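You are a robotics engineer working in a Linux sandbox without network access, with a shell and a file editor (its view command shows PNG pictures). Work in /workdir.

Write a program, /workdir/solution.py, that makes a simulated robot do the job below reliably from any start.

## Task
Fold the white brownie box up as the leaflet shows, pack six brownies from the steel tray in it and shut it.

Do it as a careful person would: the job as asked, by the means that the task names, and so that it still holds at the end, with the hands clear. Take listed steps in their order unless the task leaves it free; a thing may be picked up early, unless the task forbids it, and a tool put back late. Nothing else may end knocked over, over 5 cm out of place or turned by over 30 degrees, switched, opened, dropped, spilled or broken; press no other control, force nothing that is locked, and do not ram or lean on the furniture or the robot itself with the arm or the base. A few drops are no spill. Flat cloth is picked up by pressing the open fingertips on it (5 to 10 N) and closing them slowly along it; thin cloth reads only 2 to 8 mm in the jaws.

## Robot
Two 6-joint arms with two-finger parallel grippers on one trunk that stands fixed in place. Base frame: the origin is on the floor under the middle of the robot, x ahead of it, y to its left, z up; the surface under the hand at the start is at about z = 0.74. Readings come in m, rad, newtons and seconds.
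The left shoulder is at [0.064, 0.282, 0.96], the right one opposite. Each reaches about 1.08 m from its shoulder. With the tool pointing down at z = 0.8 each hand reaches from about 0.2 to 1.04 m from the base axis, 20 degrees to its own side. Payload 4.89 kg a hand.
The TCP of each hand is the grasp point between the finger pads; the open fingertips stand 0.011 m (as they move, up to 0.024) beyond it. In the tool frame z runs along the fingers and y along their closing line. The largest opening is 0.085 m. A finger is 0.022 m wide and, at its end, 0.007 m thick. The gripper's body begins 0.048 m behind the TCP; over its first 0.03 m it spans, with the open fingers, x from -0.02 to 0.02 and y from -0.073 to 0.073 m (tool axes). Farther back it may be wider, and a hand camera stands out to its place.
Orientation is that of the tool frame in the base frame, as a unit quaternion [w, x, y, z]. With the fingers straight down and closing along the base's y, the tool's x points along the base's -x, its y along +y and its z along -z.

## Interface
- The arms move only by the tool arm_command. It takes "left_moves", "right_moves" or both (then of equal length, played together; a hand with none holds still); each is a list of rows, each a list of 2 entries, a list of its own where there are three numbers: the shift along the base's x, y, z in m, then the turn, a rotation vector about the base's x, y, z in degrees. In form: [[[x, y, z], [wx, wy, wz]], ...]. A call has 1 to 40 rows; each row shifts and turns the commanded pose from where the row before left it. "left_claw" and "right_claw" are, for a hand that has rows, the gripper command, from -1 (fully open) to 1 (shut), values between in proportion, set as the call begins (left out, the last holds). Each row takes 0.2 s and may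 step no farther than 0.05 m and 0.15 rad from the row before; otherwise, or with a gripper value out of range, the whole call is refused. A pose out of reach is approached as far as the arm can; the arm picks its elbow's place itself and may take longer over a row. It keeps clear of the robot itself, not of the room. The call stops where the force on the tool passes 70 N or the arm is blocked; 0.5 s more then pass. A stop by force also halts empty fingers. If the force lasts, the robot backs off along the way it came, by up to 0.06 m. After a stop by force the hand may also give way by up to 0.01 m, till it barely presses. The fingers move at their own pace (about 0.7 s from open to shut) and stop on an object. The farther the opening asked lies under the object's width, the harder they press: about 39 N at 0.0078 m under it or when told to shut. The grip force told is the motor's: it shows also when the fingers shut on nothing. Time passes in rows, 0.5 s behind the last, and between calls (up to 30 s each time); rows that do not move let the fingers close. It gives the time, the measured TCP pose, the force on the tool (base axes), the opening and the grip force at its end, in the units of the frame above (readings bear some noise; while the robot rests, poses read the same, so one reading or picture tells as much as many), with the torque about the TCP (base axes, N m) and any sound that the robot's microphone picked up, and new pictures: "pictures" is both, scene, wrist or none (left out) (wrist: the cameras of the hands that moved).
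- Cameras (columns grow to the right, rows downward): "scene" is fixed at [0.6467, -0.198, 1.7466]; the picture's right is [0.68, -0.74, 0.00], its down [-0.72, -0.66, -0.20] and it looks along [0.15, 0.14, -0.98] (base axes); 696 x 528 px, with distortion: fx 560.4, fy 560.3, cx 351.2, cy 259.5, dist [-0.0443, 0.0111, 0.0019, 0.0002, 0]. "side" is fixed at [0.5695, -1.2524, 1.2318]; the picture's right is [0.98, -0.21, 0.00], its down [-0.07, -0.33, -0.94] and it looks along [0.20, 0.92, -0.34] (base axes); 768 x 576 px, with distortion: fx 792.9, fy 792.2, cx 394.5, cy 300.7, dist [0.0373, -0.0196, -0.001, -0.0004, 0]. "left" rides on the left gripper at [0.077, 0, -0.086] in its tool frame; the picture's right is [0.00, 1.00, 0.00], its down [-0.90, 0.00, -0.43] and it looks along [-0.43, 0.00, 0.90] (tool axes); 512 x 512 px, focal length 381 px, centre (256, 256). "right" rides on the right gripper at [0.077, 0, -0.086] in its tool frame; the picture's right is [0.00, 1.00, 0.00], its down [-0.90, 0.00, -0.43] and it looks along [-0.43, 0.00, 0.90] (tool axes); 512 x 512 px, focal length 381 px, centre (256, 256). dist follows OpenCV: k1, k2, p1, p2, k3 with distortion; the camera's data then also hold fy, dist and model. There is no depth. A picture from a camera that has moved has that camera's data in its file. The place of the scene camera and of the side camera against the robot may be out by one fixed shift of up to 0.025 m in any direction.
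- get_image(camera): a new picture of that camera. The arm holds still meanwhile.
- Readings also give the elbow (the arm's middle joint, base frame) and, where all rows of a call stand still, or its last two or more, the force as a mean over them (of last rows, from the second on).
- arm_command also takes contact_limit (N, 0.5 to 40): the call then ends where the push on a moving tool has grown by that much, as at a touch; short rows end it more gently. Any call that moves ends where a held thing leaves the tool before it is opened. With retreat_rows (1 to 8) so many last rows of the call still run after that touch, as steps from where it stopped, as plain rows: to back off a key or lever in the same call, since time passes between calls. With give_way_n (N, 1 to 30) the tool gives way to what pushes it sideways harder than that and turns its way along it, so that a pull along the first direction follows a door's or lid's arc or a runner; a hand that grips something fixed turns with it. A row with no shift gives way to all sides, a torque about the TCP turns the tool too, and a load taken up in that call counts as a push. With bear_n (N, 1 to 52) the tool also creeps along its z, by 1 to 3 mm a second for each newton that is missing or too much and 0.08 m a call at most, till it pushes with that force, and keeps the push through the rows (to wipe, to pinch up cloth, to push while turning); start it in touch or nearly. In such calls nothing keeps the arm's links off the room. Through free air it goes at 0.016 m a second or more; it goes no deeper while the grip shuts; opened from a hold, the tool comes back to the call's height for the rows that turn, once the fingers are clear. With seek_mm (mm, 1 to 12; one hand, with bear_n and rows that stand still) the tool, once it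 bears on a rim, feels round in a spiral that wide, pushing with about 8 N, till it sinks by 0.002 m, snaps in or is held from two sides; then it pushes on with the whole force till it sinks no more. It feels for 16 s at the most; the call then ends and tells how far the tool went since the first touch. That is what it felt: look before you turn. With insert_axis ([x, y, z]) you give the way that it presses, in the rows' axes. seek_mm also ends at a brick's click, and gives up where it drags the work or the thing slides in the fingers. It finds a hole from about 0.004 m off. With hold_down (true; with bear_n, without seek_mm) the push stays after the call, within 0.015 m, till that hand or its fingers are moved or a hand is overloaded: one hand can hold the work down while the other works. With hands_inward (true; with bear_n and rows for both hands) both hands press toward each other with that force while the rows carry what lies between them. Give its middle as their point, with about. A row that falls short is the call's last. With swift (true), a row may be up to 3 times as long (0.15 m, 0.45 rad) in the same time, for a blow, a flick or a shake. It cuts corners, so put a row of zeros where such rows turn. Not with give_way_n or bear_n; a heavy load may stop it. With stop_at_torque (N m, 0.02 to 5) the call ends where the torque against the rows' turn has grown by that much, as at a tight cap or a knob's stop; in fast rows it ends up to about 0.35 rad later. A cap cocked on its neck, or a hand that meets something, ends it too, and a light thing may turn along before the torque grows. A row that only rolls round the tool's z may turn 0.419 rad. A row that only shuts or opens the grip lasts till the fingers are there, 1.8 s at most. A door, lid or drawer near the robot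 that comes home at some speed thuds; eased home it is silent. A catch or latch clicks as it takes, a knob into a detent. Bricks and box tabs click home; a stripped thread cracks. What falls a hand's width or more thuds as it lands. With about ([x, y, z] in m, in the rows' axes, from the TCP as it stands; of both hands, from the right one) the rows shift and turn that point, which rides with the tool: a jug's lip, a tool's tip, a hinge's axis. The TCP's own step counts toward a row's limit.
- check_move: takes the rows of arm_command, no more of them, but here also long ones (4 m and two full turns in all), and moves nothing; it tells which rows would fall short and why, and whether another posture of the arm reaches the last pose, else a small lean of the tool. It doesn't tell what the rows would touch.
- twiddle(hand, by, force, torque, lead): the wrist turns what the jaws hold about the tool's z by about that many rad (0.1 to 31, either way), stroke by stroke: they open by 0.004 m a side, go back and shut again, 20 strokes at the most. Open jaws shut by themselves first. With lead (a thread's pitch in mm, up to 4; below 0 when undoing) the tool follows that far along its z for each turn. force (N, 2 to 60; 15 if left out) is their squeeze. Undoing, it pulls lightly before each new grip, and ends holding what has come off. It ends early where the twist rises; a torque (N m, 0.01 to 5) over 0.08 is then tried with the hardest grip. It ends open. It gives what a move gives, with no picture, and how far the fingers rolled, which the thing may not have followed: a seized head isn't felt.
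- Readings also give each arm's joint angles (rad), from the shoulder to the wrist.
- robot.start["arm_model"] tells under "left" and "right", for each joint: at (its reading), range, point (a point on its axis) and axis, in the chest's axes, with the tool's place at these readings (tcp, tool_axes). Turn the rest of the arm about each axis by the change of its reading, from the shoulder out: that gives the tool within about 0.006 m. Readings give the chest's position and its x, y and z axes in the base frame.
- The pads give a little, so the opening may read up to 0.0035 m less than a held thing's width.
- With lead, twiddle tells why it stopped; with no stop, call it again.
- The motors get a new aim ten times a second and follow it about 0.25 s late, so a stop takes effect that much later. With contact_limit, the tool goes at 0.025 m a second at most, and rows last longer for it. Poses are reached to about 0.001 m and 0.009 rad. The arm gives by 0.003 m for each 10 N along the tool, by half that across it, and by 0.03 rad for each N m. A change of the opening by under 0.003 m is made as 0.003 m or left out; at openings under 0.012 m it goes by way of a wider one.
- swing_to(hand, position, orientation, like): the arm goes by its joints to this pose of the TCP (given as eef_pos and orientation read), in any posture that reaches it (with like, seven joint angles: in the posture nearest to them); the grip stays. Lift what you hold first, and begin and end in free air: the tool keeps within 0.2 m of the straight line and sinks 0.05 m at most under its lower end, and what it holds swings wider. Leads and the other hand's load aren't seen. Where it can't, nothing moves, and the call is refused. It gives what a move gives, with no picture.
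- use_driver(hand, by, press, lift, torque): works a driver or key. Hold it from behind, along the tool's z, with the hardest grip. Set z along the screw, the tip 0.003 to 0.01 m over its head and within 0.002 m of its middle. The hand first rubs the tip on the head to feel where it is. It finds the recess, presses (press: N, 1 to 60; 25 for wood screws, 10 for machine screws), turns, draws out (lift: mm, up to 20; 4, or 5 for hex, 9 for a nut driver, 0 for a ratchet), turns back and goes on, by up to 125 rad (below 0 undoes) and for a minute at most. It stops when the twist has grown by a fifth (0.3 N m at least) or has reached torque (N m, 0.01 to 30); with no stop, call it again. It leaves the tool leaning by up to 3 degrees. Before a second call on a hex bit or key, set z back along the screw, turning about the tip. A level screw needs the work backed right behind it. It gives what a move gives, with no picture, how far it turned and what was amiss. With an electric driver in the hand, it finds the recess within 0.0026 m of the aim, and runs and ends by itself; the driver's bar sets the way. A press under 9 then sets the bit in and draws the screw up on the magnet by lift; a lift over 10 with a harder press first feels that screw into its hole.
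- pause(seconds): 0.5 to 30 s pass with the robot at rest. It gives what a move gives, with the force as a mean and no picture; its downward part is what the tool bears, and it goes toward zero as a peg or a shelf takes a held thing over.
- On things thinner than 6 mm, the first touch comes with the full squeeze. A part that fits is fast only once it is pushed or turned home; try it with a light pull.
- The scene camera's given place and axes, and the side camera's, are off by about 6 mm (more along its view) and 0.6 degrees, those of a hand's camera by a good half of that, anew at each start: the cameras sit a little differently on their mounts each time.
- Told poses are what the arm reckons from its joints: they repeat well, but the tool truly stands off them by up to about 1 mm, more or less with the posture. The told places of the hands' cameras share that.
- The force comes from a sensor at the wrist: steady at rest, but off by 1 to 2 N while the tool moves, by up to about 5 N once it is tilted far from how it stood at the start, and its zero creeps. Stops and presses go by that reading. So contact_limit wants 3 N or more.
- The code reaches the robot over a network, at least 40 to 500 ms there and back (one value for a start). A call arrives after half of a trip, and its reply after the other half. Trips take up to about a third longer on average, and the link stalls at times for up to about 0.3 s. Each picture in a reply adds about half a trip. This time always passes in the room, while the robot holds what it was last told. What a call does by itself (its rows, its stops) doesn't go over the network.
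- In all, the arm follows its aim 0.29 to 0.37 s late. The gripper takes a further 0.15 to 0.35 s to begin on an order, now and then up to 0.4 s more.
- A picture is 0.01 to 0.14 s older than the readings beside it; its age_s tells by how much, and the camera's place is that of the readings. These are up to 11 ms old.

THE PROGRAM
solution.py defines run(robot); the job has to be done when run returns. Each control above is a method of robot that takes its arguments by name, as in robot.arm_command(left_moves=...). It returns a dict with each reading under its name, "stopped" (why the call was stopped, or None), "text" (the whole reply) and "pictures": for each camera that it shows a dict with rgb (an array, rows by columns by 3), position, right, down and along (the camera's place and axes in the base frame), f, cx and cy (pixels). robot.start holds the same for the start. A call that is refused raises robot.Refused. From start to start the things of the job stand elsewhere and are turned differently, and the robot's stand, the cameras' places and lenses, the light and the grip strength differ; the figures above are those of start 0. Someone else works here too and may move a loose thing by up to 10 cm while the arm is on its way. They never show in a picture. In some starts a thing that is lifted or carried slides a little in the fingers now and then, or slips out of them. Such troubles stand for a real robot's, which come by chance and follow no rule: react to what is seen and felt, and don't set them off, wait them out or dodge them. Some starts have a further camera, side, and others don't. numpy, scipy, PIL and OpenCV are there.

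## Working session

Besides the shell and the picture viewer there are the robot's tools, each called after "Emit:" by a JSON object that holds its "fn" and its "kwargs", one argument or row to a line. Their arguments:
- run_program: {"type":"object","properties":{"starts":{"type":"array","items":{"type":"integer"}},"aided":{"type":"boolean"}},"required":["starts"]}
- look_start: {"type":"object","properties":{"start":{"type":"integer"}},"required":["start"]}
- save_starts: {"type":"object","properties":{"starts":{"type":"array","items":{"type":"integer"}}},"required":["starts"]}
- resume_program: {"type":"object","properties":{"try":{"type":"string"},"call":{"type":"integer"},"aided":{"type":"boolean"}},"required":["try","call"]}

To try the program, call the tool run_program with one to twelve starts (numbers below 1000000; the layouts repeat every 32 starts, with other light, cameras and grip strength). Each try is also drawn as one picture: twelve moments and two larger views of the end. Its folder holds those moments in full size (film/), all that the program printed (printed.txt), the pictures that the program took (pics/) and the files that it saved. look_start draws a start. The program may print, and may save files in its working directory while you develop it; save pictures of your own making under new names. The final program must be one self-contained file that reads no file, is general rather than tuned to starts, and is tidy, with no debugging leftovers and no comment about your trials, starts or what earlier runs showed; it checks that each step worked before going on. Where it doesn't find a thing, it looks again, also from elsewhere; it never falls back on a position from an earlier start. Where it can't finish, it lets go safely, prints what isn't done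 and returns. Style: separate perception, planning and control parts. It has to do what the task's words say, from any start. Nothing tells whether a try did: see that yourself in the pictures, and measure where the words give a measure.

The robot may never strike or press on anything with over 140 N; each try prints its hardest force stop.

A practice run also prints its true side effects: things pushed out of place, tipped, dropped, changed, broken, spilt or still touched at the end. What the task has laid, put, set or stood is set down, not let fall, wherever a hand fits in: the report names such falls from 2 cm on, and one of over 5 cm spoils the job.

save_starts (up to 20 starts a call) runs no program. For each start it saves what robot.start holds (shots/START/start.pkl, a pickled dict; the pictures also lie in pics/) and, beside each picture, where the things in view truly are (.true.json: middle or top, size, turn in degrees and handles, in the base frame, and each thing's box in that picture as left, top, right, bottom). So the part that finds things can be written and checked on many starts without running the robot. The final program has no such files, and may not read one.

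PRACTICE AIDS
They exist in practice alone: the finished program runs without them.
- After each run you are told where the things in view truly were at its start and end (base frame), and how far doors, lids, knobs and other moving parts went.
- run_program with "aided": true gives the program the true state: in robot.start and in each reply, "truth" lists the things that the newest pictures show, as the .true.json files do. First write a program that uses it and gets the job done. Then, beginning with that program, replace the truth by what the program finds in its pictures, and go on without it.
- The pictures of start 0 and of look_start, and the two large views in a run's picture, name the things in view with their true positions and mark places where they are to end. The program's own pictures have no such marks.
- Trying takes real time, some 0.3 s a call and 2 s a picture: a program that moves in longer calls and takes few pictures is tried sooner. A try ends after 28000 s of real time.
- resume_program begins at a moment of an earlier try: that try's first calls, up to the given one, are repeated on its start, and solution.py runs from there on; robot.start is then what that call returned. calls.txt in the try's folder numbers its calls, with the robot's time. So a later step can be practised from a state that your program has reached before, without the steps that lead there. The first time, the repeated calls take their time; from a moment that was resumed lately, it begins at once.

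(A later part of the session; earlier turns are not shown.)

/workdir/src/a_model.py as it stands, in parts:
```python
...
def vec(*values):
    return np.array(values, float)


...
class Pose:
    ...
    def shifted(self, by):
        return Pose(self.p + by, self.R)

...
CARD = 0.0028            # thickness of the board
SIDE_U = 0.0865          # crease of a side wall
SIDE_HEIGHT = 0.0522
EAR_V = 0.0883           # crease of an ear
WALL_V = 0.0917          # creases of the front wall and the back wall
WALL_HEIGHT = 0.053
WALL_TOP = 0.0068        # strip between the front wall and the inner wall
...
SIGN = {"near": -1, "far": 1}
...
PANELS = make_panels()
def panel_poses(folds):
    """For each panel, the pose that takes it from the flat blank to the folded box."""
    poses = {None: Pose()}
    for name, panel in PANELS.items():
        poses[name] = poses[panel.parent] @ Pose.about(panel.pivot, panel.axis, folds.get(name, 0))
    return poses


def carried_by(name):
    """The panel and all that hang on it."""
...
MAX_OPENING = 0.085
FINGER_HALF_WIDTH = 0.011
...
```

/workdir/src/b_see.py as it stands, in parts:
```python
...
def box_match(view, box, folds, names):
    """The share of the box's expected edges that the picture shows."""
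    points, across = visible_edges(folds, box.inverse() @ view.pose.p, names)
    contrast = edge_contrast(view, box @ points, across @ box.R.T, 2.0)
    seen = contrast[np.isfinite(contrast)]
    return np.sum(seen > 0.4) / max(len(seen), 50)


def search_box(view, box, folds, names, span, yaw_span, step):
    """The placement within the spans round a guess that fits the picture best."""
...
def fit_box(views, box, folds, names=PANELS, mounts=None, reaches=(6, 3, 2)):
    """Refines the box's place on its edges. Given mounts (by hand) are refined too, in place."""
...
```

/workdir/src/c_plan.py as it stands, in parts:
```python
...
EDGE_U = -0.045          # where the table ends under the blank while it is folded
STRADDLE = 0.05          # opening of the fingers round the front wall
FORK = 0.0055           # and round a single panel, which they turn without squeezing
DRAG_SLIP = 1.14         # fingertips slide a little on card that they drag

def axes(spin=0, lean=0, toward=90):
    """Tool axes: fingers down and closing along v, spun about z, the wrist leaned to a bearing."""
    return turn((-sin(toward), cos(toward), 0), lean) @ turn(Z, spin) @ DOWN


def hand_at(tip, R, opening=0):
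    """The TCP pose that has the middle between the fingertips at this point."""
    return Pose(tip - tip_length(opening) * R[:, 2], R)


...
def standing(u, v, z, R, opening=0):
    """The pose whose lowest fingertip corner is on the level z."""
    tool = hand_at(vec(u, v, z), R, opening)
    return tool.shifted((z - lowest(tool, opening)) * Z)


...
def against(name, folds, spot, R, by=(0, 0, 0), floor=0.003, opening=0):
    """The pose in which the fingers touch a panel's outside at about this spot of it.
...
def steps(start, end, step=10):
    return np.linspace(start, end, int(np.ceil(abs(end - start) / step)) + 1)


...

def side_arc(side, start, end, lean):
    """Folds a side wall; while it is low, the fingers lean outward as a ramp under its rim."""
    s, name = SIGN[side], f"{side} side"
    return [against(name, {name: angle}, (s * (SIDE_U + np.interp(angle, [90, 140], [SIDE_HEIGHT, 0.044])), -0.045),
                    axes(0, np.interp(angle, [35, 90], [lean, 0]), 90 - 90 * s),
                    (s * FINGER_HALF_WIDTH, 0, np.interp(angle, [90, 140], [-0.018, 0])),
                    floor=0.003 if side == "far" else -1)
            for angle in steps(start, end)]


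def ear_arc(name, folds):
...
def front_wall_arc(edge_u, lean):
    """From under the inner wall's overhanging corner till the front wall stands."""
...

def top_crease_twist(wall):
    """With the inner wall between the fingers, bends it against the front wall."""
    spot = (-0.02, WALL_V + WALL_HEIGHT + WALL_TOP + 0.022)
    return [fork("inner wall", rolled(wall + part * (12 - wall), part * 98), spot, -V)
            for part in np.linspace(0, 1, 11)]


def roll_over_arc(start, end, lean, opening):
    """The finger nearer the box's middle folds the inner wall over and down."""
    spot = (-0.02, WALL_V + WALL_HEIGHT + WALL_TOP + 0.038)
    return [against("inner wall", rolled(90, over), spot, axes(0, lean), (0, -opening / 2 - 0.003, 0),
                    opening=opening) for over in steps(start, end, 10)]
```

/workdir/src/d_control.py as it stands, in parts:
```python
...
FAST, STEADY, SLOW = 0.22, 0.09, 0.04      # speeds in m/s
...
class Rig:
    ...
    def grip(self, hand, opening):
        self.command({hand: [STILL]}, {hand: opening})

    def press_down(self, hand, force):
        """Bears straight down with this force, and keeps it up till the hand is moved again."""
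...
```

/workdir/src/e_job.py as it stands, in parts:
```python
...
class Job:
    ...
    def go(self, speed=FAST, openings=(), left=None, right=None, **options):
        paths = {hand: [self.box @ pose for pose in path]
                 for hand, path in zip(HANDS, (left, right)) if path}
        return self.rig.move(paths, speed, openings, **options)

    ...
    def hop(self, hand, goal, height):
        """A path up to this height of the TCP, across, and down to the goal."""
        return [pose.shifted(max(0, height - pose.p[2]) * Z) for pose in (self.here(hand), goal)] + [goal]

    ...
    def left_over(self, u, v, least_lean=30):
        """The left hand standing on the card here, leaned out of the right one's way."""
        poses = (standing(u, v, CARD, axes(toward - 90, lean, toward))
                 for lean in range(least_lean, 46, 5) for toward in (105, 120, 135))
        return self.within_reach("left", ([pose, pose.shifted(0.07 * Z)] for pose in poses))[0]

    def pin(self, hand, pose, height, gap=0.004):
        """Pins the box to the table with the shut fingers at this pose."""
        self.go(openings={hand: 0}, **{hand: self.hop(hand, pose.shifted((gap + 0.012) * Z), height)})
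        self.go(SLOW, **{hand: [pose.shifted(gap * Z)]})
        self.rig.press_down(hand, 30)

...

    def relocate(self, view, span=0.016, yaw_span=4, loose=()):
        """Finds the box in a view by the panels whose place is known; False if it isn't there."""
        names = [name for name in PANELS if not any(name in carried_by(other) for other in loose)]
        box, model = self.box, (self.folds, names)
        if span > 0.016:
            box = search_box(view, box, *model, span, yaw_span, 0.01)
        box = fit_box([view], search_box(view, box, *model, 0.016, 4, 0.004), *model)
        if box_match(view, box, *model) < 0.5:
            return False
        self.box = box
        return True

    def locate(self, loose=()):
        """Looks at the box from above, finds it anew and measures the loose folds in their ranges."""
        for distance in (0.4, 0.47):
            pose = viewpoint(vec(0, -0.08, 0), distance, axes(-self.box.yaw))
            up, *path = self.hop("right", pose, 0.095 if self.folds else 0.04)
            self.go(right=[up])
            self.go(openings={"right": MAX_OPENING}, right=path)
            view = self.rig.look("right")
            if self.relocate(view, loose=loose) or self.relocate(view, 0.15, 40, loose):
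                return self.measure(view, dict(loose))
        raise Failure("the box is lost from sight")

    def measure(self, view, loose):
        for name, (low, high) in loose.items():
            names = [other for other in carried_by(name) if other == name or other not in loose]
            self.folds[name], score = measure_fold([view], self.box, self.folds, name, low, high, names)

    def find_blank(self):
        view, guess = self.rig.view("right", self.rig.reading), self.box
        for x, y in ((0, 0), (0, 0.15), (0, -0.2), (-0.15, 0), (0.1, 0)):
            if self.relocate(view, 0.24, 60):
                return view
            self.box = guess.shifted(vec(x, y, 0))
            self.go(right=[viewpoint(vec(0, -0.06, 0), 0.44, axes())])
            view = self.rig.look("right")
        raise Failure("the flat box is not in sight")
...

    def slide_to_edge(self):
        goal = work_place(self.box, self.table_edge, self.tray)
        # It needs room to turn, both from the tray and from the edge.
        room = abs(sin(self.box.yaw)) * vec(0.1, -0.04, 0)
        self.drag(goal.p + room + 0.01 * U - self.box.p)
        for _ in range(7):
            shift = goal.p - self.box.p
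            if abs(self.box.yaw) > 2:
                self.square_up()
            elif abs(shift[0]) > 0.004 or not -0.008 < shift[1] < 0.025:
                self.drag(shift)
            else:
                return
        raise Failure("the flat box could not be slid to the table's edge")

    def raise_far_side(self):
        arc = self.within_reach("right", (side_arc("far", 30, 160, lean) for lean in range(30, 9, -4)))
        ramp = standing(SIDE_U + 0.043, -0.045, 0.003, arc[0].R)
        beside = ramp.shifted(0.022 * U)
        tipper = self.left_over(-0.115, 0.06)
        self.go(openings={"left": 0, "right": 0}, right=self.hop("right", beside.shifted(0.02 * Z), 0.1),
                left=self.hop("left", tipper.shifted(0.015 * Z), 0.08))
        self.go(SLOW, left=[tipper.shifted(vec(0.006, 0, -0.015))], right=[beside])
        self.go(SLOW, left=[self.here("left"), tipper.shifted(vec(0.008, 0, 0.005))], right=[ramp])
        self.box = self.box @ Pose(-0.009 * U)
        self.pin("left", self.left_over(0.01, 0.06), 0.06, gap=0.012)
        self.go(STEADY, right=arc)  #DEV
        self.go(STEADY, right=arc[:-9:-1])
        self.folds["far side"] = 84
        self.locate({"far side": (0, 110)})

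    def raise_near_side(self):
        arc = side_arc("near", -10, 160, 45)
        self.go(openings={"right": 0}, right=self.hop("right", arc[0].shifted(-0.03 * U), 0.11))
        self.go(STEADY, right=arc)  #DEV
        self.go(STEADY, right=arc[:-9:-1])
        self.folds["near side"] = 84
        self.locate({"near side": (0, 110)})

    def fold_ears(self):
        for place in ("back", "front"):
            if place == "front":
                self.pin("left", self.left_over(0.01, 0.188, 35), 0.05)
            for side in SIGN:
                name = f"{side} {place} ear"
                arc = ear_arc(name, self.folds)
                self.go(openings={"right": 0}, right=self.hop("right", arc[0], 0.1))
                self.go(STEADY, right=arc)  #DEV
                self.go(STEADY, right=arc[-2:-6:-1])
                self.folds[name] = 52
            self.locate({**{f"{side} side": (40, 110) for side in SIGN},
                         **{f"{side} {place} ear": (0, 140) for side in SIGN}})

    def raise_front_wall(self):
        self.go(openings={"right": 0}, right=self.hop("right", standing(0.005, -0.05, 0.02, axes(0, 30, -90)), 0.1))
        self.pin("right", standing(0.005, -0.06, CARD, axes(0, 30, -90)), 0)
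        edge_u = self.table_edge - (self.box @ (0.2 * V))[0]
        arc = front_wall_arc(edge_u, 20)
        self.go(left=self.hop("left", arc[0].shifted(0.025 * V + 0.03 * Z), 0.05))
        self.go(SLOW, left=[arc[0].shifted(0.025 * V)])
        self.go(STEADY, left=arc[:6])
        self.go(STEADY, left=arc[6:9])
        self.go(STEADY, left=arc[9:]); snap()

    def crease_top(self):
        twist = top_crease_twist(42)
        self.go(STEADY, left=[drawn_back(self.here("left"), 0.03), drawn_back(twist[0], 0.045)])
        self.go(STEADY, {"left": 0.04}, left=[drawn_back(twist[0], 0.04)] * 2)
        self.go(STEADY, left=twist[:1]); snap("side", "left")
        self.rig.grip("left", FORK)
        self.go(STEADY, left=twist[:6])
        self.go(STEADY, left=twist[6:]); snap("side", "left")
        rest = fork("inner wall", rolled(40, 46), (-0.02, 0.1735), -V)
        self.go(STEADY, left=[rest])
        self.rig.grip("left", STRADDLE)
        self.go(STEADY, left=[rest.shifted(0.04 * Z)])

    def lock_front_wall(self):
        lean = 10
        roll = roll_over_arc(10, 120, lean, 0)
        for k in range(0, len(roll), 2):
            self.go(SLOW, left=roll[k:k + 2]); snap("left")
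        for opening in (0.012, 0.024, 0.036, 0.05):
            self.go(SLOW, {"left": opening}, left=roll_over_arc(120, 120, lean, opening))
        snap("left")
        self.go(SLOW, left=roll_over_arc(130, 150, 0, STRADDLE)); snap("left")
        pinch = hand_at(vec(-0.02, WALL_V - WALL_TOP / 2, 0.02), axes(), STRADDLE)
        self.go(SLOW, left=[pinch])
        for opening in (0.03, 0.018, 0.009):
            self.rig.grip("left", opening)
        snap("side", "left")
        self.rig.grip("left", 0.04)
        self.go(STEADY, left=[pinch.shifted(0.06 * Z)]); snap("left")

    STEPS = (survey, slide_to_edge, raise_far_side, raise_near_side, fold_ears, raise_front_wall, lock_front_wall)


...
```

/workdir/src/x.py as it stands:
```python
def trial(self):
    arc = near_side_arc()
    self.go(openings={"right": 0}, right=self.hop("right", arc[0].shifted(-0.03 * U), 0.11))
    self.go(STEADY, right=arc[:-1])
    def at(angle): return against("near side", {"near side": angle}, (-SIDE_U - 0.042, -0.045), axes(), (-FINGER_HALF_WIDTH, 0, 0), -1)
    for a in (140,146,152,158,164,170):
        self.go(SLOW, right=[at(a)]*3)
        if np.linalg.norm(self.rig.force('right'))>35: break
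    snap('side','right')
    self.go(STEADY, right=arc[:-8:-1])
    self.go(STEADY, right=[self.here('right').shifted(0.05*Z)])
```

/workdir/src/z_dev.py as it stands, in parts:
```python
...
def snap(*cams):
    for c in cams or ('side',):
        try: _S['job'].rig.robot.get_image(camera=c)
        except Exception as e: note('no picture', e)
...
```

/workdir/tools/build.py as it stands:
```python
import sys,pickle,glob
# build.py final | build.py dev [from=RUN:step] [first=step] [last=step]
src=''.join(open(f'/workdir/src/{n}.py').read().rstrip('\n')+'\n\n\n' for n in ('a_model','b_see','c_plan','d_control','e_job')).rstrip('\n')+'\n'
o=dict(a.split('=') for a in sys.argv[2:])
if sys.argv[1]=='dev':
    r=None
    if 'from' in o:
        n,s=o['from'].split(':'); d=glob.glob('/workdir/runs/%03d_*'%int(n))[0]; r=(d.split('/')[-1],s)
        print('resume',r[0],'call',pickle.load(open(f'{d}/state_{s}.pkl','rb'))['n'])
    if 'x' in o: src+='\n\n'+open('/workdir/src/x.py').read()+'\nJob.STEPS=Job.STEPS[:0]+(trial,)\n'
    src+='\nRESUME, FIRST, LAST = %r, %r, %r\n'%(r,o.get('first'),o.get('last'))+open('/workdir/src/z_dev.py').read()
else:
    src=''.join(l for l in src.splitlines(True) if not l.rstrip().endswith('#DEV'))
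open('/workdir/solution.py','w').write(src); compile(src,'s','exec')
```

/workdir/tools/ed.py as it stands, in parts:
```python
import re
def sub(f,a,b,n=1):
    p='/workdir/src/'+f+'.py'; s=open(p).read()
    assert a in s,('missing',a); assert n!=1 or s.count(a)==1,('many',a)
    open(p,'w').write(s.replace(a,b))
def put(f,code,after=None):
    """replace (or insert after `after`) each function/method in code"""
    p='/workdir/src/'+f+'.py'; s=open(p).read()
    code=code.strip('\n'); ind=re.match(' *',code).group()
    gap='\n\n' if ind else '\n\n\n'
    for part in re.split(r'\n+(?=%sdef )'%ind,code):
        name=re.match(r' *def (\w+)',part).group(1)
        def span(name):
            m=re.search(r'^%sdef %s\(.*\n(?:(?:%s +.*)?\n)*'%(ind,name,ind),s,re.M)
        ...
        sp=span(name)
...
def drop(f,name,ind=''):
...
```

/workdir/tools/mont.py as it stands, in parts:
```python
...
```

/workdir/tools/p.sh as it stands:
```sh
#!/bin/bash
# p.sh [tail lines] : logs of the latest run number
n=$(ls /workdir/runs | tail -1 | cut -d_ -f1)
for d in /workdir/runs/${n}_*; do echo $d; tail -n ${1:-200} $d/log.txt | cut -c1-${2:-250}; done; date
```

View /workdir/view/a.png

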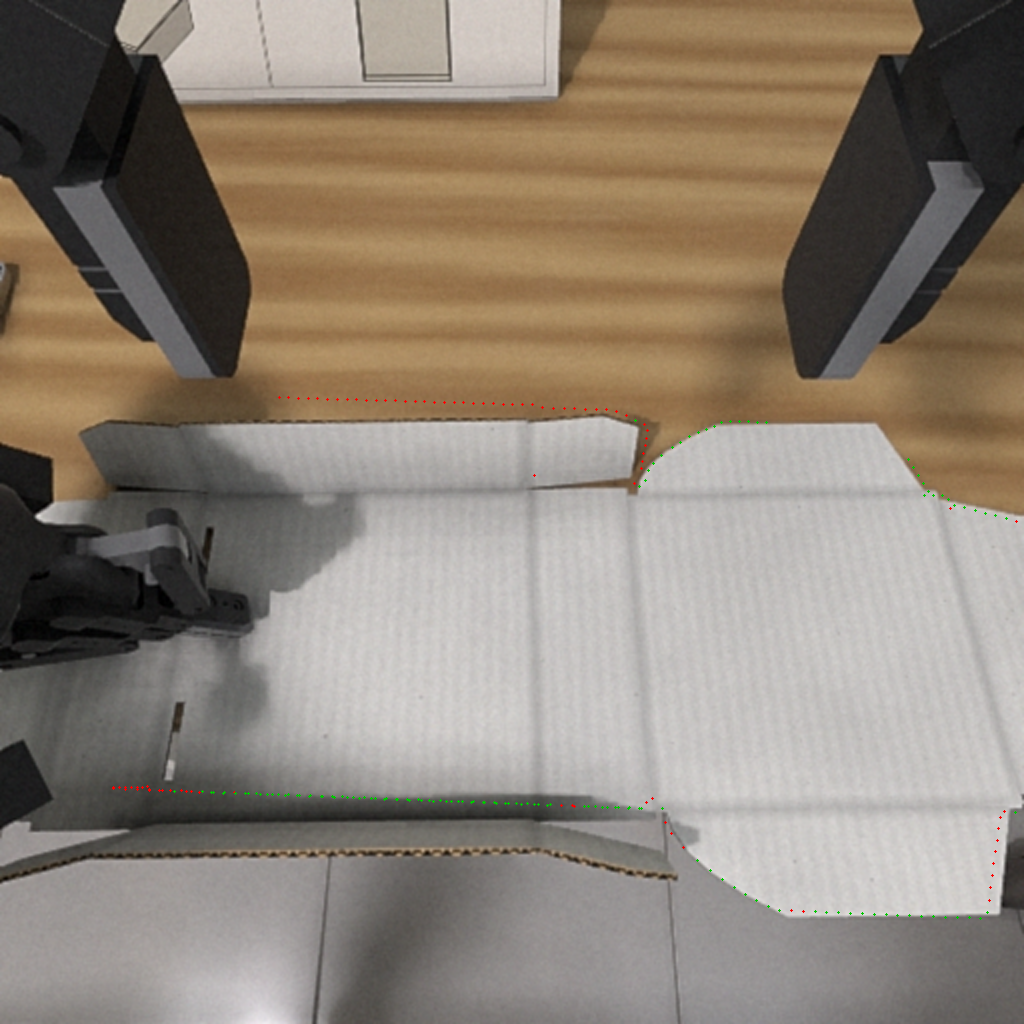

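```bash
cd /workdir && cat > /tmp/e.py <<'E'
exec(open('/workdir/tools/ed.py').read())
put('c_plan','''
def ear_sweep(name, folds):
    """One open finger folds an ear in, and the other comes to stand outside the side wall."""
    side, place, _ = name.split()
    s, e, R = SIGN[side], 1 if place == "front" else -1, axes(90)
    spot, finger = (s * (SIDE_U + 0.026), e * (EAR_V + 0.034)), (0, s * (EAR_SWEEP / 2 + 0.005), 0)
    path = [against(name, {f"{side} side": np.interp(angle, [0, 50], [folds[f"{side} side"], 86]), name: angle},
                    spot, R, finger, opening=EAR_SWEEP) for angle in steps(-55, 110, 15)]
    pinch = standing(s * (SIDE_U + CARD / 2 - EAR_PINCH / 2), e * (EAR_V - 0.024), 0.021, R, EAR_PINCH)
    return path + [pinch]

def ear_hold(folds):
    """Where the tips of the open fingers meet the back ears, and where they end with them."""
    poses = panel_poses(folds)
    spots = [poses[f"{side} back ear"] @ vec(s * 0.1315, -0.138, CARD / 2) for side, s in SIGN.items()]
    u, v, z = np.mean(spots, 0)
    R = axes(90, 20, -90)
    return standing(u, v, z, R, MAX_OPENING), standing(0, v, 0.0435, R, EAR_HOLD)
''',after='ear_arc')
drop('c_plan','ear_arc')
sub('c_plan','DRAG_SLIP = ','''EAR_SWEEP = 0.065        # and round a side wall and its ear,
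EAR_PINCH = 0.0116       # which they then fold nearly together
EAR_HOLD = 0.058         # and on top of the two back ears
DRAG_SLIP = ''')
put('e_job','''
    def relocate(self, view, span=0.016, yaw_span=4, loose=()):
        """Finds the box in a view by the panels whose place is known; False if it isn't there."""
        unknown = ["floor"] + [name for other in loose for name in carried_by(other)]
        box, model = self.box, (self.folds, [name for name in PANELS if name not in unknown])
        if span > 0.016:
            box = search_box(view, box, *model, span, yaw_span, 0.01)
        fits = [fit_box([view], guess, *model) for guess in (box, search_box(view, box, *model, 0.016, 4, 0.004))]
        matches = [box_match(view, fit, *model) for fit in fits]
        if max(matches) < 0.5:
            return False
        self.box = fits[np.argmax(matches)]
        return True

    def fold_ears(self):
        for place in ("back", "front"):
            if place == "front":
                self.pin("left", self.left_over(0.01, 0.188, 35), 0.05)
            for side in SIGN:
                name = f"{side} {place} ear"
                sweep = ear_sweep(name, self.folds)
                self.go(openings={"right": EAR_SWEEP}, right=self.hop("right", sweep[0], 0.1))
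                self.go(STEADY, right=sweep[:-1])
                self.go(STEADY, right=sweep[-1:])
                self.rig.grip("right", EAR_PINCH); snap("right")
                self.go(SLOW, right=[sweep[-1].shifted(0.045 * Z)])
                self.folds[name] = 85
            self.locate({**{f"{side} side": (40, 110) for side in SIGN},
                         **{f"{side} {place} ear": (0, 140) for side in SIGN}})

    def hold_sides(self):
        meet, end = ear_hold(self.folds)
        self.go(openings={"right": MAX_OPENING}, right=self.hop("right", meet.shifted(0.012 * Z), 0.1))
        self.go(SLOW, right=[meet.shifted(-0.004 * Z)]); snap("right")
        self.rig.grip("right", EAR_HOLD); snap("right")
        self.rig.press_down("right", 16); snap("right", "side")
''',after='fold_ears')
sub('e_job','fold_ears, raise_front_wall','fold_ears, hold_sides, raise_front_wall')
sub('e_job','  #DEV','',0)
sub('e_job','''self.locate({"near side": (0, 110)})''','''self.locate({f"{side} side": (0, 110) for side in SIGN})''')
E
python3 /tmp/e.py && python3 tools/build.py dev from=20:raise_near_side last=hold_sides
```

```text
resume 020_start19 call 52
```

Emit:
{"fn": "resume_program", "kwargs": {
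  "try": "020_start19",
  "call": 52,
  "aided": true
}}

```text
start 19: the program ran to its end; ended at 188 s after 52 calls; force stops 0; side effects: brownie box inner is still touched; brownie box right back ear is still touched; brownie box left back ear is still touched; picture: runs/021_start19/film.png
truly, at the start (base frame, m): white brownie box middle [0.846, -0.151, 0.741], turned 146.0 degrees; brownie middle [0.712, 0.121, 0.753], turned -87.0 degrees; white brownie box inside top [0.845, -0.152, 0.743], turned 146.0 degrees; brownie middle [0.709, 0.181, 0.753], turned -90.0 degrees; brownie middle [0.844, 0.188, 0.753], turned -87.0 degrees; brownie middle [0.776, 0.185, 0.753], turned -84.0 degrees; brownie middle [0.78, 0.125, 0.753], turned -90.0 degrees; brownie middle [0.848, 0.128, 0.753], turned -84.0 degrees; white brownie box right lid wing middle [0.629, -0.288, 0.741], turned to 0.0 degrees (shut 90.0, open 0.0); white brownie box right back ear middle [0.687, -0.185, 0.741], turned to 0.0 degrees (shut 90.0, open 0.0); white brownie box lid middle [0.717, -0.342, 0.741], turned to 0.0 degrees (shut 90.0, open 0.0); white brownie box lid flap middle [0.656, -0.432, 0.741], turned to 0.0 degrees (shut 90.0, open 0.0); steel tray middle [0.778, 0.155, 0.745], turned -87.0 degrees; white brownie box back wall middle [0.78, -0.249, 0.741], turned to -0.0 degrees (shut 90.0, open 0.0); white brownie box right side middle [0.752, -0.087, 0.741], turned to 0.0 degrees (shut 90.0, open 0.0); white brownie box left lid wing middle [0.8, -0.403, 0.741], turned to 0.0 degrees (shut 90.0, open 0.0)
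truly, at the end (base frame, m): white brownie box middle [0.638, -0.151, 0.742], turned -179.0 degrees; brownie middle [0.712, 0.121, 0.753], turned -87.0 degrees; white brownie box inside top [0.638, -0.152, 0.743], turned -179.0 degrees; brownie middle [0.709, 0.181, 0.753], turned -90.0 degrees; brownie middle [0.844, 0.188, 0.753], turned -87.0 degrees; brownie middle [0.776, 0.185, 0.753], turned -84.0 degrees; brownie middle [0.78, 0.125, 0.753], turned -90.0 degrees; brownie middle [0.848, 0.128, 0.753], turned -84.0 degrees; white brownie box inner wall middle [0.636, 0.027, 0.741], turned to 0.1 degrees (shut 90.0, open 0.0); white brownie box back wall middle [0.639, -0.269, 0.742], turned to 0.1 degrees (shut 90.0, open 0.0); white brownie box left back ear middle [0.695, -0.237, 0.767], turned to 93.6 degrees (shut 90.0, open 0.0); white brownie box wall top middle [0.637, -0.002, 0.741], turned to 0.1 degrees (shut 90.0, open 0.0); white brownie box right back ear middle [0.578, -0.239, 0.771], turned to 90.8 degrees (shut 90.0, open 0.0); white brownie box front wall middle [0.637, -0.032, 0.742], turned to -0.3 degrees (shut 90.0, open 0.0); white brownie box left side middle [0.724, -0.15, 0.768], turned to 92.0 degrees (shut 90.0, open 0.0); white brownie box left front ear middle [0.693, -0.063, 0.767], turned to 91.2 degrees (shut 90.0, open 0.0)
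truly, parts that move: white brownie box right lid wing turns from 90 (shut) to 0 (open) degrees: 0 at the start, 0 to 0 on the way, 0 at the end; white brownie box right back ear turns from 90 (shut) to 0 (open) degrees: 0 at the start, -23.6 to 165.8 on the way, 90.8 at the end; white brownie box lid turns from 90 (shut) to 0 (open) degrees: 0 at the start, 0 to 0 on the way, 0 at the end; white brownie box lid flap turns from 90 (shut) to 0 (open) degrees: 0 at the start, 0 to 0 on the way, 0 at the end; white brownie box back wall turns from 90 (shut) to 0 (open) degrees: -0 at the start, -0 to 0.3 on the way, 0.1 at the end; white brownie box right side turns from 90 (shut) to 0 (open) degrees: 0 at the start, 0 to 146.4 on the way, 75.6 at the end; white brownie box left lid wing turns from 90 (shut) to 0 (open) degrees: 0 at the start, 0 to 0 on the way, 0 at the end; white brownie box left side turns from 90 (shut) to 0 (open) degrees: 0.1 at the start, 0.1 to 143.3 on the way, 92 at the end
```

```bash
cd /workdir && tools/p.sh; ls runs/021*/pics | grep png
```

```text
/workdir/runs/021_start19
== raise_near_side after call 52 real 41
#53 102s raise_near_side R(-180 -45 -12.5) F(-1 0 0) w0.0 B(0 1 0 y0 t0) fbe=-7 fs=74 ffe=-7
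#54 107s raise_near_side R(-59 -45 49.2) F(-14 -2 18) w0.0 B(3 1 0 y1 t0) nbe=-24 ns=146 nfe=-24
#55 109s raise_near_side R(-99 -45 59.7) F(0 0 1) w0.0 nbe=-12 ns=86 nfe=-12
#56 110s locate R(-98 -45 95.2) F(-0 0 0) w0.0 ns=76
#57 112s locate R(-26 -80 300.0) F(0 0 0) w84.8
   match 0.22 [ 0.6409 -0.1523] -2.4 err [ 1.9 -1.3]
   match 0.84 [ 0.6386 -0.152 ] 1.1 err [-0.4 -1. ]
   fold near side 76 (0.67)
   fold far side 70 (0.85)
== fold_ears after call 58 real 66
#59 116s fold_ears R(-168 -93 34.3) F(0 -0 1) w64.7 B(0 1 0 y0 t0)
#60 120s fold_ears R(-89 -90 48.3) F(-1 -1 1) w64.7 nbe=106 ns=87
#61 121s fold_ears R(-81 -64 44.6) F(0 -0 1) w64.7 nbe=130 ns=79
#62 122s fold_ears R(-82 -64 44.6) F(-0 1 1) w11.6 nbe=166 ns=89
#64 124s fold_ears R(-81 -64 90.6) F(0 1 0) w11.2 nbe=91 ns=76
#65 127s fold_ears R(170 -91 30.0) F(-0 0 0) w65.3
#66 130s fold_ears R(88 -89 47.8) F(-0 -0 1) w65.3 fbe=106 fs=85
#67 131s fold_ears R(83 -65 44.8) F(-0 0 1) w65.3 fbe=130 fs=78
#68 133s fold_ears R(83 -64 45.1) F(2 -0 1) w10.8 fbe=167 fs=89
#70 134s fold_ears R(83 -64 70.9) F(0 1 -1) w10.4 B(0 2 0 y0 t0) stopped in row 4 (right hand): the held thing left the tool; the commanded pose is now the measured one
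#71 135s fold_ears R(81 -64 89.8) F(0 0 0) w10.0 fbe=93 fs=74
#72 136s locate R(82 -64 95.3) F(0 1 0) w10.0
#73 139s locate R(-26 -80 300.1) F(0 0 0) w85.2
   match 0.97 [ 0.6393 -0.1518] 0.8 err [ 0.3 -1.8]
   match 0.97 [ 0.6393 -0.1518] 0.8 err [ 0.3 -1.8]
   fold near side 75 (0.47)
   fold far side 73 (0.72)
   fold near back ear 92 (0.50)
   fold far back ear 95 (0.73)
#75 141s pin L(5 202 27.1) F(-0 -2 -2) w0.0 B(0 2 1 y0 t0)
#76 142s pin L(7 201 30.3) F(-0 -3 -2) w0.0
#77 144s pin L(7 202 23.5) F(-7 -2 28) w0.0
#78 148s fold_ears R(-169 93 33.8) F(-0 1 0) w65.3
#79 151s fold_ears R(-89 88 47.9) F(-0 1 1) w65.3 ns=85 nfe=112
#80 152s fold_ears R(-82 65 44.9) F(0 1 1) w65.3 ns=79 nfe=132
#81 154s fold_ears R(-83 65 44.8) F(-3 0 3) w10.4 ns=91 nfe=169
#83 156s fold_ears R(-81 65 90.7) F(0 0 1) w12.3 ns=76 nfe=92
#84 159s fold_ears R(169 91 33.4) F(0 0 0) w65.3
#85 162s fold_ears R(89 89 46.4) F(0 2 1) w65.7 fs=83 ffe=111
#86 163s fold_ears R(82 64 45.4) F(-0 1 1) w65.7 fs=76 ffe=132
#87 165s fold_ears R(82 64 46.3) F(1 1 1) w12.0 fs=89 ffe=166
#89 167s fold_ears R(82 64 89.2) F(-0 0 0) w11.6 B(0 1 1 y0 t0) fs=74 ffe=93
#90 168s locate R(83 64 95.2) F(-1 0 0) w11.6 ffe=91
#91 171s locate R(-26 -80 301.0) F(0 1 0) w85.2
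   match 0.90 [ 0.6395 -0.1519] 0.9 err [ 0.5 -0.9]
   match 0.90 [ 0.6395 -0.1519] 0.9 err [ 0.5 -0.9]
   fold near side 75 (0.45)
   fold far side 73 (0.79)
   fold near front ear 91 (0.55)
   fold far front ear 90 (0.79)
== hold_sides after call 92 real 171
#93 175s hold_sides R(0 -89 83.3) F(1 0 0) w85.2 B(-1 1 1 y0 t0)
#94 176s hold_sides R(1 -89 69.2) F(-0 0 1) w85.2
#96 178s hold_sides R(1 -89 69.3) F(-0 1 1) w58.0
#98 180s hold_sides R(2 -89 59.9) F(0 1 5) w59.2 fs=85
#99 182s hold_sides R(2 -89 50.5) F(3 -1 7) w60.1 fs=92
#100 185s hold_sides R(3 -90 42.9) F(5 -0 9) w60.8
#101 186s hold_sides R(5 -89 39.2) F(8 1 12) w60.8
#102 188s hold_sides R(5 -89 37.6) F(9 1 15) w60.5 B(-2 1 1 y0 t0)
== end after call 104
real 202 {'nlw': 0, 'nbe': 91, 'lid': 0, 'lf': 0, 'bw': 0, 'ns': 76, 'flw': 0, 'fbe': 94, 'fs': 92, 'fw': 0, 'nfe': 92, 'wt': 0, 'iw': 0, 'ffe': 91}
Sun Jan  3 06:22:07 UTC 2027
069_right.png
076_right.png
082_right.png
090_right.png
096_right.png
105_right.png
113_right.png
117_right.png
121_right.png
123_right.png
130_right.png
131_side.png
```

```bash
cd /workdir && python3 tools/mont.py a 3 420 runs/021*/pics/{121,123,130}_right.png
```

```text
(no output)
```

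View /workdir/view/a.png

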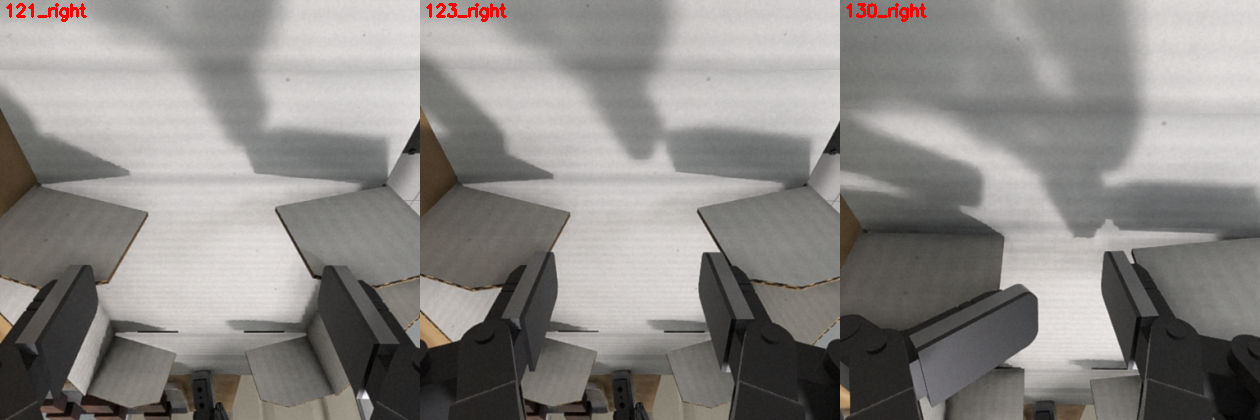

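```bash
cd /workdir && cat > /tmp/e.py <<'E'
exec(open('/workdir/tools/ed.py').read())
drop('c_plan','ear_hold'); drop('e_job','hold_sides','    '); sub('e_job','hold_sides, ','')
sub('c_plan','EAR_HOLD = 0.058         # and on top of the two back ears\n','')
sub('c_plan','EAR_PINCH = 0.0116','EAR_PINCH = 0.018 ')
sub('c_plan','steps(-55, 110, 15)','steps(-80, 110, 15)')
put('c_plan','''
def side_arc(side, start, end, lean):
    """Folds a side wall; while it is low, the fingers lean outward as a ramp under its rim."""
    s, name = SIGN[side], f"{side} side"
    return [against(name, {name: angle}, (s * (SIDE_U + np.interp(angle, [90, 140], [SIDE_HEIGHT, 0.044])), -0.045),
                    axes(0, np.interp(angle, [35, 90], [lean, 0]), 90 - 90 * s),
                    (s * FINGER_HALF_WIDTH, 0, np.interp(angle, [90, 140], [-0.018, 0])),
                    floor=0.003 if side == "far" else -1).shifted(np.interp(angle, [125, 150], [0, -0.006]) * Z)
            for angle in steps(start, end)]
''')
sub('e_job','side_arc("far", 30, 160, lean)','side_arc("far", 30, 140, lean)')
sub('e_job','side_arc("near", -10, 160, 45)','side_arc("near", -10, 140, 45)')
sub('e_job','''        self.go(STEADY, right=arc)
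        self.go(STEADY, right=arc[:-9:-1])
        self.folds["far side"] = 84
''','''        self.go(STEADY, right=arc)
        self.crease_side("far")
''')
sub('e_job','''        self.go(STEADY, right=arc)
        self.go(STEADY, right=arc[:-9:-1])
        self.folds["near side"] = 84
''','''        self.go(STEADY, right=arc)
        self.crease_side("near")
''')
put('e_job','''
    def crease_side(self, side):
        for a in (150, 158, 164, 170, 175):
            self.go(SLOW, right=side_arc(side, a, a, 0) * 2)
        snap("side", "right")
        self.go(STEADY, right=side_arc(side, 170, 80, 0))
        self.folds.update({f"{side} side": 90, f"{side} front ear": -45, f"{side} back ear": -45})
''',after='slide_to_edge')
sub('e_job','self.left_over(0.01, 0.06)','self.left_over(0, 0.055)')
E
python3 /tmp/e.py && python3 tools/build.py dev from=15:raise_far_side last=fold_ears
```

```text
resume 015_start19 call 40
```

Emit:
{"fn": "resume_program", "kwargs": {
  "try": "015_start19",
  "call": 40,
  "aided": true
}}

```text
start 19: the program ran to its end; ended at 187 s after 65 calls; force stops 0; side effects: brownie box inner is still touched; picture: runs/022_start19/film.png
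truly, at the start (base frame, m): white brownie box middle [0.846, -0.151, 0.741], turned 146.0 degrees; brownie middle [0.712, 0.121, 0.753], turned -87.0 degrees; white brownie box inside top [0.845, -0.152, 0.743], turned 146.0 degrees; brownie middle [0.709, 0.181, 0.753], turned -90.0 degrees; brownie middle [0.844, 0.188, 0.753], turned -87.0 degrees; brownie middle [0.776, 0.185, 0.753], turned -84.0 degrees; brownie middle [0.78, 0.125, 0.753], turned -90.0 degrees; brownie middle [0.848, 0.128, 0.753], turned -84.0 degrees; white brownie box right lid wing middle [0.629, -0.288, 0.741], turned to 0.0 degrees (shut 90.0, open 0.0); white brownie box right back ear middle [0.687, -0.185, 0.741], turned to 0.0 degrees (shut 90.0, open 0.0); white brownie box lid middle [0.717, -0.342, 0.741], turned to 0.0 degrees (shut 90.0, open 0.0); white brownie box lid flap middle [0.656, -0.432, 0.741], turned to 0.0 degrees (shut 90.0, open 0.0); steel tray middle [0.778, 0.155, 0.745], turned -87.0 degrees; white brownie box back wall middle [0.78, -0.249, 0.741], turned to -0.0 degrees (shut 90.0, open 0.0); white brownie box right side middle [0.752, -0.087, 0.741], turned to 0.0 degrees (shut 90.0, open 0.0); white brownie box left lid wing middle [0.8, -0.403, 0.741], turned to 0.0 degrees (shut 90.0, open 0.0)
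truly, at the end (base frame, m): white brownie box middle [0.639, -0.151, 0.742], turned -179.0 degrees; brownie middle [0.712, 0.121, 0.753], turned -87.0 degrees; white brownie box inside top [0.639, -0.153, 0.743], turned -179.0 degrees; brownie middle [0.709, 0.181, 0.753], turned -90.0 degrees; brownie middle [0.844, 0.188, 0.753], turned -87.0 degrees; brownie middle [0.776, 0.185, 0.753], turned -84.0 degrees; brownie middle [0.78, 0.125, 0.753], turned -90.0 degrees; brownie middle [0.848, 0.128, 0.753], turned -84.0 degrees; white brownie box inner wall middle [0.637, 0.027, 0.741], turned to 0.3 degrees (shut 90.0, open 0.0); white brownie box wall top middle [0.637, -0.003, 0.742], turned to 0.4 degrees (shut 90.0, open 0.0); white brownie box front wall middle [0.638, -0.033, 0.742], turned to -1.0 degrees (shut 90.0, open 0.0); white brownie box left front ear middle [0.695, -0.063, 0.769], turned to 91.8 degrees (shut 90.0, open 0.0); white brownie box right front ear middle [0.581, -0.062, 0.768], turned to 87.2 degrees (shut 90.0, open 0.0); steel tray middle [0.778, 0.155, 0.745], turned -87.0 degrees; white brownie box left side middle [0.726, -0.15, 0.769], turned to 90.2 degrees (shut 90.0, open 0.0); white brownie box right side middle [0.553, -0.152, 0.769], turned to 90.5 degrees (shut 90.0, open 0.0)
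truly, parts that move: white brownie box right lid wing turns from 90 (shut) to 0 (open) degrees: 0 at the start, 0 to 0 on the way, 0 at the end; white brownie box right back ear turns from 90 (shut) to 0 (open) degrees: 0 at the start, -78.9 to 156.1 on the way, 84.2 at the end; white brownie box lid turns from 90 (shut) to 0 (open) degrees: 0 at the start, 0 to 0 on the way, 0 at the end; white brownie box lid flap turns from 90 (shut) to 0 (open) degrees: 0 at the start, 0 to 0 on the way, 0 at the end; white brownie box back wall turns from 90 (shut) to 0 (open) degrees: -0 at the start, -0 to -0 on the way, 0 at the end; white brownie box right side turns from 90 (shut) to 0 (open) degrees: 0 at the start, 0 to 162.1 on the way, 90.5 at the end; white brownie box left lid wing turns from 90 (shut) to 0 (open) degrees: 0 at the start, 0 to 0 on the way, 0 at the end; white brownie box left side turns from 90 (shut) to 0 (open) degrees: 0.1 at the start, 0.1 to 161.4 on the way, 90.2 at the end
```

```bash
cd /workdir && tools/p.sh; ls runs/022*/pics | grep png | tr '\n' ' '
```

```text
/workdir/runs/022_start19
== raise_far_side after call 40 real 0
#41 79s raise_far_side L(-118 72 41.6) F(0 -2 -1) w0.0 R(163 -45 48.6) F(1 0 0) w0.0 B(-1 0 0 y0 t0)
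#42 81s raise_far_side L(-112 71 11.9) F(-1 -3 -0) w0.0 R(163 -44 29.3) F(0 0 -0) w0.0 B(-3 0 14 y0 t16)
#43 83s raise_far_side L(-110 72 32.2) F(-0 -2 -2) w0.0 R(142 -45 29.7) F(1 0 -0) w0.0 B(-8 1 8 y1 t10)
#44 84s pin L(-3 66 50.6) F(-0 -2 -1) w0.0 B(-1 1 7 y1 t9)
#45 86s pin L(-2 67 39.4) F(0 -3 -1) w0.0
#46 87s pin L(-2 66 24.0) F(-3 -2 20) w0.0 B(-2 0 0 y0 t0) fs=21
#47 89s pin L(-2 66 23.7) F(-6 -1 30) w0.0
#48 92s raise_far_side R(66 -44 54.7) F(5 1 3) w0.0 B(-3 0 0 y0 t0) fs=135
#49 93s crease_side R(62 -44 50.6) F(5 -0 12) w0.0 fbe=-17 fs=143 ffe=-17
#50 94s crease_side R(60 -44 47.8) F(5 -0 18) w0.0 fbe=-31 fs=148 ffe=-31
#51 95s crease_side R(57 -44 42.0) F(2 -0 15) w0.0 fbe=-64 fs=157 ffe=-64
#52 96s crease_side R(56 -44 39.7) F(4 -1 19) w0.0 fbe=-77 fs=161 ffe=-77
#53 98s crease_side R(56 -44 39.2) F(2 -1 27) w0.0 fbe=-79 ffe=-79
#56 100s crease_side R(107 -45 59.5) F(0 -0 0) w0.0 fbe=-40 fs=91 ffe=-40
#57 102s locate R(108 -45 94.4) F(1 0 0) w0.0
#58 104s locate R(-27 -80 300.2) F(0 0 0) w85.2
   match 0.83 [ 0.6363 -0.1525] -0.3 err [ 0.3 -1.5]
   match 0.83 [ 0.6363 -0.1525] -0.3 err [ 0.3 -1.5]
   fold far side 92 (0.69)
== raise_near_side after call 59 real 51
#60 108s raise_near_side R(-180 -45 -13.2) F(-0 1 0) w0.0 B(0 1 0 y0 t0)
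#61 112s raise_near_side R(-67 -45 53.3) F(-8 -0 5) w0.0 B(2 1 0 y0 t0) nbe=-6 ns=138 nfe=-6
#62 114s crease_side R(-62 -45 48.3) F(-11 -2 14) w0.0 nbe=-27 ns=147 nfe=-27
#63 115s crease_side R(-58 -45 42.8) F(-8 -2 13) w0.0 nbe=-59 ns=156 nfe=-59
#64 116s crease_side R(-57 -45 39.8) F(-10 -2 16) w0.0 nbe=-76 ns=160 nfe=-76
#65 117s crease_side R(-57 -45 39.0) F(-14 -1 24) w0.0 B(2 1 0 y1 t0) nbe=-79 nfe=-79
#66 118s crease_side R(-56 -45 38.6) F(-20 -3 35) w0.0 ns=162
#69 121s crease_side R(-108 -45 59.2) F(0 -0 1) w0.0 B(3 1 0 y1 t0) nbe=-42 ns=92 nfe=-42
#70 122s locate R(-107 -45 94.4) F(-0 0 0) w0.0
#71 124s locate R(-27 -79 300.5) F(-0 1 -0) w84.8
   match 0.89 [ 0.6382 -0.1526] 0.8 err [-0.8 -1.6]
   match 0.89 [ 0.6383 -0.1526] 0.8 err [-0.7 -1.6]
   fold near side 97 (0.34)
   fold far side 92 (0.73)
== fold_ears after call 72 real 86
#73 128s fold_ears R(-156 -81 49.2) F(0 0 0) w64.7 B(1 2 0 y0 t0)
#74 132s fold_ears R(-89 -90 47.0) F(0 -1 1) w64.7 nbe=107
#75 133s fold_ears R(-79 -64 45.5) F(-0 -0 1) w64.7 nbe=132
#76 134s fold_ears R(-79 -63 45.8) F(0 0 1) w18.5 nbe=156 ns=89
#78 136s fold_ears R(-79 -65 90.2) F(0 1 0) w17.9 nbe=84
#79 139s fold_ears R(159 -80 46.1) F(-0 0 0) w65.3
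#80 142s fold_ears R(89 -90 47.6) F(0 -1 -0) w64.7 fbe=108
#81 144s fold_ears R(79 -65 45.5) F(0 -0 0) w65.3 fbe=131
#82 145s fold_ears R(79 -64 45.5) F(1 1 1) w18.5 fbe=156
#84 147s fold_ears R(79 -65 89.9) F(0 1 1) w17.9 fbe=84
#85 148s locate R(78 -64 94.6) F(-0 0 0) w17.9
#86 151s locate R(-27 -79 300.5) F(-0 0 0) w84.8
   match 0.98 [ 0.6389 -0.1523] 0.6 err [-0.1 -1.3]
   match 0.98 [ 0.6389 -0.1523] 0.6 err [-0.1 -1.3]
   fold near side 93 (0.45)
   fold far side 91 (0.77)
   fold near back ear 86 (0.58)
   fold far back ear 85 (0.77)
#88 154s pin L(6 202 26.5) F(0 -2 -1) w0.0 B(0 1 1 y0 t0)
#89 154s pin L(6 201 30.5) F(-1 -2 -2) w0.0
#90 156s pin L(7 201 23.7) F(-7 -2 31) w0.0
#91 160s fold_ears R(-158 81 47.1) F(0 1 1) w65.7
#92 164s fold_ears R(-90 90 47.9) F(-1 2 0) w65.7 ns=92 nfe=113
#93 165s fold_ears R(-79 64 45.1) F(0 1 1) w65.7 nfe=134
#94 166s fold_ears R(-79 64 45.1) F(-2 -1 1) w16.4 nfe=161
#96 168s fold_ears R(-78 65 89.7) F(-0 0 0) w19.2 nfe=88
#97 171s fold_ears R(160 81 46.1) F(0 0 0) w65.3
#98 174s fold_ears R(89 90 47.5) F(-0 2 0) w65.3 ffe=114
#99 175s fold_ears R(79 64 45.6) F(-1 1 1) w65.3 ffe=134
#100 181s fold_ears R(79 64 45.1) F(0 1 1) w18.5 fs=89 ffe=157
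#102 183s fold_ears R(78 64 90.3) F(-0 0 0) w17.9 ffe=92
#103 184s locate R(78 64 95.3) F(-0 0 0) w17.9
#104 187s locate R(-27 -80 300.0) F(0 0 0) w85.2
   match 0.88 [ 0.6395 -0.1525] 0.7 err [ 0.5 -1.5]
   match 0.88 [ 0.6395 -0.1525] 0.7 err [ 0.5 -1.5]
   fold near side 94 (0.61)
   fold far side 90 (0.90)
   fold near front ear 84 (0.45)
   fold far front ear 91 (0.71)
== end after call 105
real 198 {'nlw': 0, 'nbe': 84, 'lid': 0, 'lf': 0, 'bw': 0, 'ns': 90, 'flw': 0, 'fbe': 84, 'fs': 90, 'fw': -1, 'nfe': 87, 'wt': 0, 'iw': 0, 'ffe': 92}
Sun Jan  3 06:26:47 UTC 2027
052_right.png 070_side.png 071_right.png 076_right.png 085_side.png 086_right.png 091_right.png 097_right.png 105_right.png 110_right.png 119_right.png 127_right.png 131_right.png 
```

```bash
cd /workdir && cat > /tmp/e.py <<'E'
exec(open('/workdir/tools/ed.py').read())
drop('c_plan','top_crease_twist'); drop('e_job','crease_top','    '); drop('c_plan','roll_over_arc')
put('c_plan','''
def rolled(over):
    top = np.interp(over, [0, 130, 180], [0, 95, 90])
    return {"front wall": 90, "wall top": top, "inner wall": over - top}

def roll_over(over, opening=None):
    """One fingertip on the inner wall when it is so far over, the other outside the front wall."""
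    R = axes(0, np.interp(over, [85, 130], [30, 0]))
    tip = panel_poses(rolled(over))["inner wall"] @ vec(-0.01, WALL_V + WALL_HEIGHT + WALL_TOP + 0.036, 0)
    opening = opening or (WALL_V + CARD / 2 - tip[1]) / R[1, 1]
    return hand_at(tip + opening / 2 * R[:, 1], R, opening), opening
''',after='rolled')
sub('c_plan','STRADDLE = 0.05 ','STRADDLE = 0.056')
sub('e_job','front_wall_arc(edge_u, 20)','front_wall_arc(edge_u, 30)')
put('e_job','''
    def lock_front_wall(self):
        roll = [roll_over(over, STRADDLE)[0] for over in steps(15, 95)]
        self.go(STEADY, {"left": STRADDLE}, left=roll[:1] * 3); snap("left")
        for k in (1, 3, 5, 7):
            self.go(SLOW, left=roll[k:k + 2])
        snap("left")
        for over in (110, 125, 140, 155, 168, 180):
            pose, opening = roll_over(over)
            self.go(SLOW, {"left": opening}, left=[pose] * 2); snap("left")
        self.rig.grip("left", 0.04)
        self.go(STEADY, left=[pose.shifted(0.06 * Z)]); snap("left", "side")
''')
E
python3 /tmp/e.py && python3 tools/build.py dev from=22:raise_front_wall
```

```text
resume 022_start19 call 105
```

Emit:
{"fn": "resume_program", "kwargs": {
  "try": "022_start19",
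  "call": 105,
  "aided": true
}}

```text
start 19: the program ran to its end; ended at 226 s after 36 calls; force stops 0; side effects: brownie box is still touched; picture: runs/023_start19/film.png
truly, at the start (base frame, m): white brownie box middle [0.846, -0.151, 0.741], turned 146.0 degrees; brownie middle [0.712, 0.121, 0.753], turned -87.0 degrees; white brownie box inside top [0.845, -0.152, 0.743], turned 146.0 degrees; brownie middle [0.709, 0.181, 0.753], turned -90.0 degrees; brownie middle [0.844, 0.188, 0.753], turned -87.0 degrees; brownie middle [0.776, 0.185, 0.753], turned -84.0 degrees; brownie middle [0.78, 0.125, 0.753], turned -90.0 degrees; brownie middle [0.848, 0.128, 0.753], turned -84.0 degrees; white brownie box right lid wing middle [0.629, -0.288, 0.741], turned to 0.0 degrees (shut 90.0, open 0.0); white brownie box right back ear middle [0.687, -0.185, 0.741], turned to 0.0 degrees (shut 90.0, open 0.0); white brownie box lid middle [0.717, -0.342, 0.741], turned to 0.0 degrees (shut 90.0, open 0.0); white brownie box lid flap middle [0.656, -0.432, 0.741], turned to 0.0 degrees (shut 90.0, open 0.0); steel tray middle [0.778, 0.155, 0.745], turned -87.0 degrees; white brownie box back wall middle [0.78, -0.249, 0.741], turned to -0.0 degrees (shut 90.0, open 0.0); white brownie box right side middle [0.752, -0.087, 0.741], turned to 0.0 degrees (shut 90.0, open 0.0); white brownie box left lid wing middle [0.8, -0.403, 0.741], turned to 0.0 degrees (shut 90.0, open 0.0)
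truly, at the end (base frame, m): white brownie box middle [0.641, -0.152, 0.741], turned -179.0 degrees; brownie middle [0.712, 0.121, 0.753], turned -87.0 degrees; white brownie box inside top [0.641, -0.153, 0.743], turned -179.0 degrees; brownie middle [0.709, 0.181, 0.753], turned -90.0 degrees; brownie middle [0.844, 0.188, 0.753], turned -87.0 degrees; brownie middle [0.776, 0.185, 0.753], turned -84.0 degrees; brownie middle [0.78, 0.125, 0.753], turned -90.0 degrees; brownie middle [0.848, 0.128, 0.753], turned -84.0 degrees; white brownie box inner wall middle [0.64, -0.051, 0.805], turned to 34.6 degrees (shut 90.0, open 0.0); white brownie box back wall middle [0.643, -0.27, 0.741], turned to 0.0 degrees (shut 90.0, open 0.0); white brownie box left back ear middle [0.7, -0.242, 0.768], turned to 84.0 degrees (shut 90.0, open 0.0); white brownie box wall top middle [0.639, -0.029, 0.787], turned to 57.2 degrees (shut 90.0, open 0.0); white brownie box right back ear middle [0.585, -0.244, 0.768], turned to 84.1 degrees (shut 90.0, open 0.0); white brownie box front wall middle [0.639, -0.044, 0.763], turned to 52.1 degrees (shut 90.0, open 0.0); white brownie box right front ear middle [0.583, -0.063, 0.768], turned to 87.6 degrees (shut 90.0, open 0.0); white brownie box left front ear middle [0.697, -0.062, 0.768], turned to 89.2 degrees (shut 90.0, open 0.0)
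truly, parts that move: white brownie box right lid wing turns from 90 (shut) to 0 (open) degrees: 0 at the start, 0 to 0 on the way, 0 at the end; white brownie box right back ear turns from 90 (shut) to 0 (open) degrees: 0 at the start, -78.9 to 156.1 on the way, 84.1 at the end; white brownie box lid turns from 90 (shut) to 0 (open) degrees: 0 at the start, 0 to 0 on the way, 0 at the end; white brownie box lid flap turns from 90 (shut) to 0 (open) degrees: 0 at the start, 0 to 0 on the way, 0 at the end; white brownie box back wall turns from 90 (shut) to 0 (open) degrees: -0 at the start, -0 to 0.2 on the way, 0 at the end; white brownie box right side turns from 90 (shut) to 0 (open) degrees: 0 at the start, 0 to 162.1 on the way, 90.5 at the end; white brownie box left lid wing turns from 90 (shut) to 0 (open) degrees: 0 at the start, 0 to 0 on the way, 0 at the end; white brownie box left side turns from 90 (shut) to 0 (open) degrees: 0.1 at the start, 0.1 to 161.4 on the way, 90.1 at the end
```

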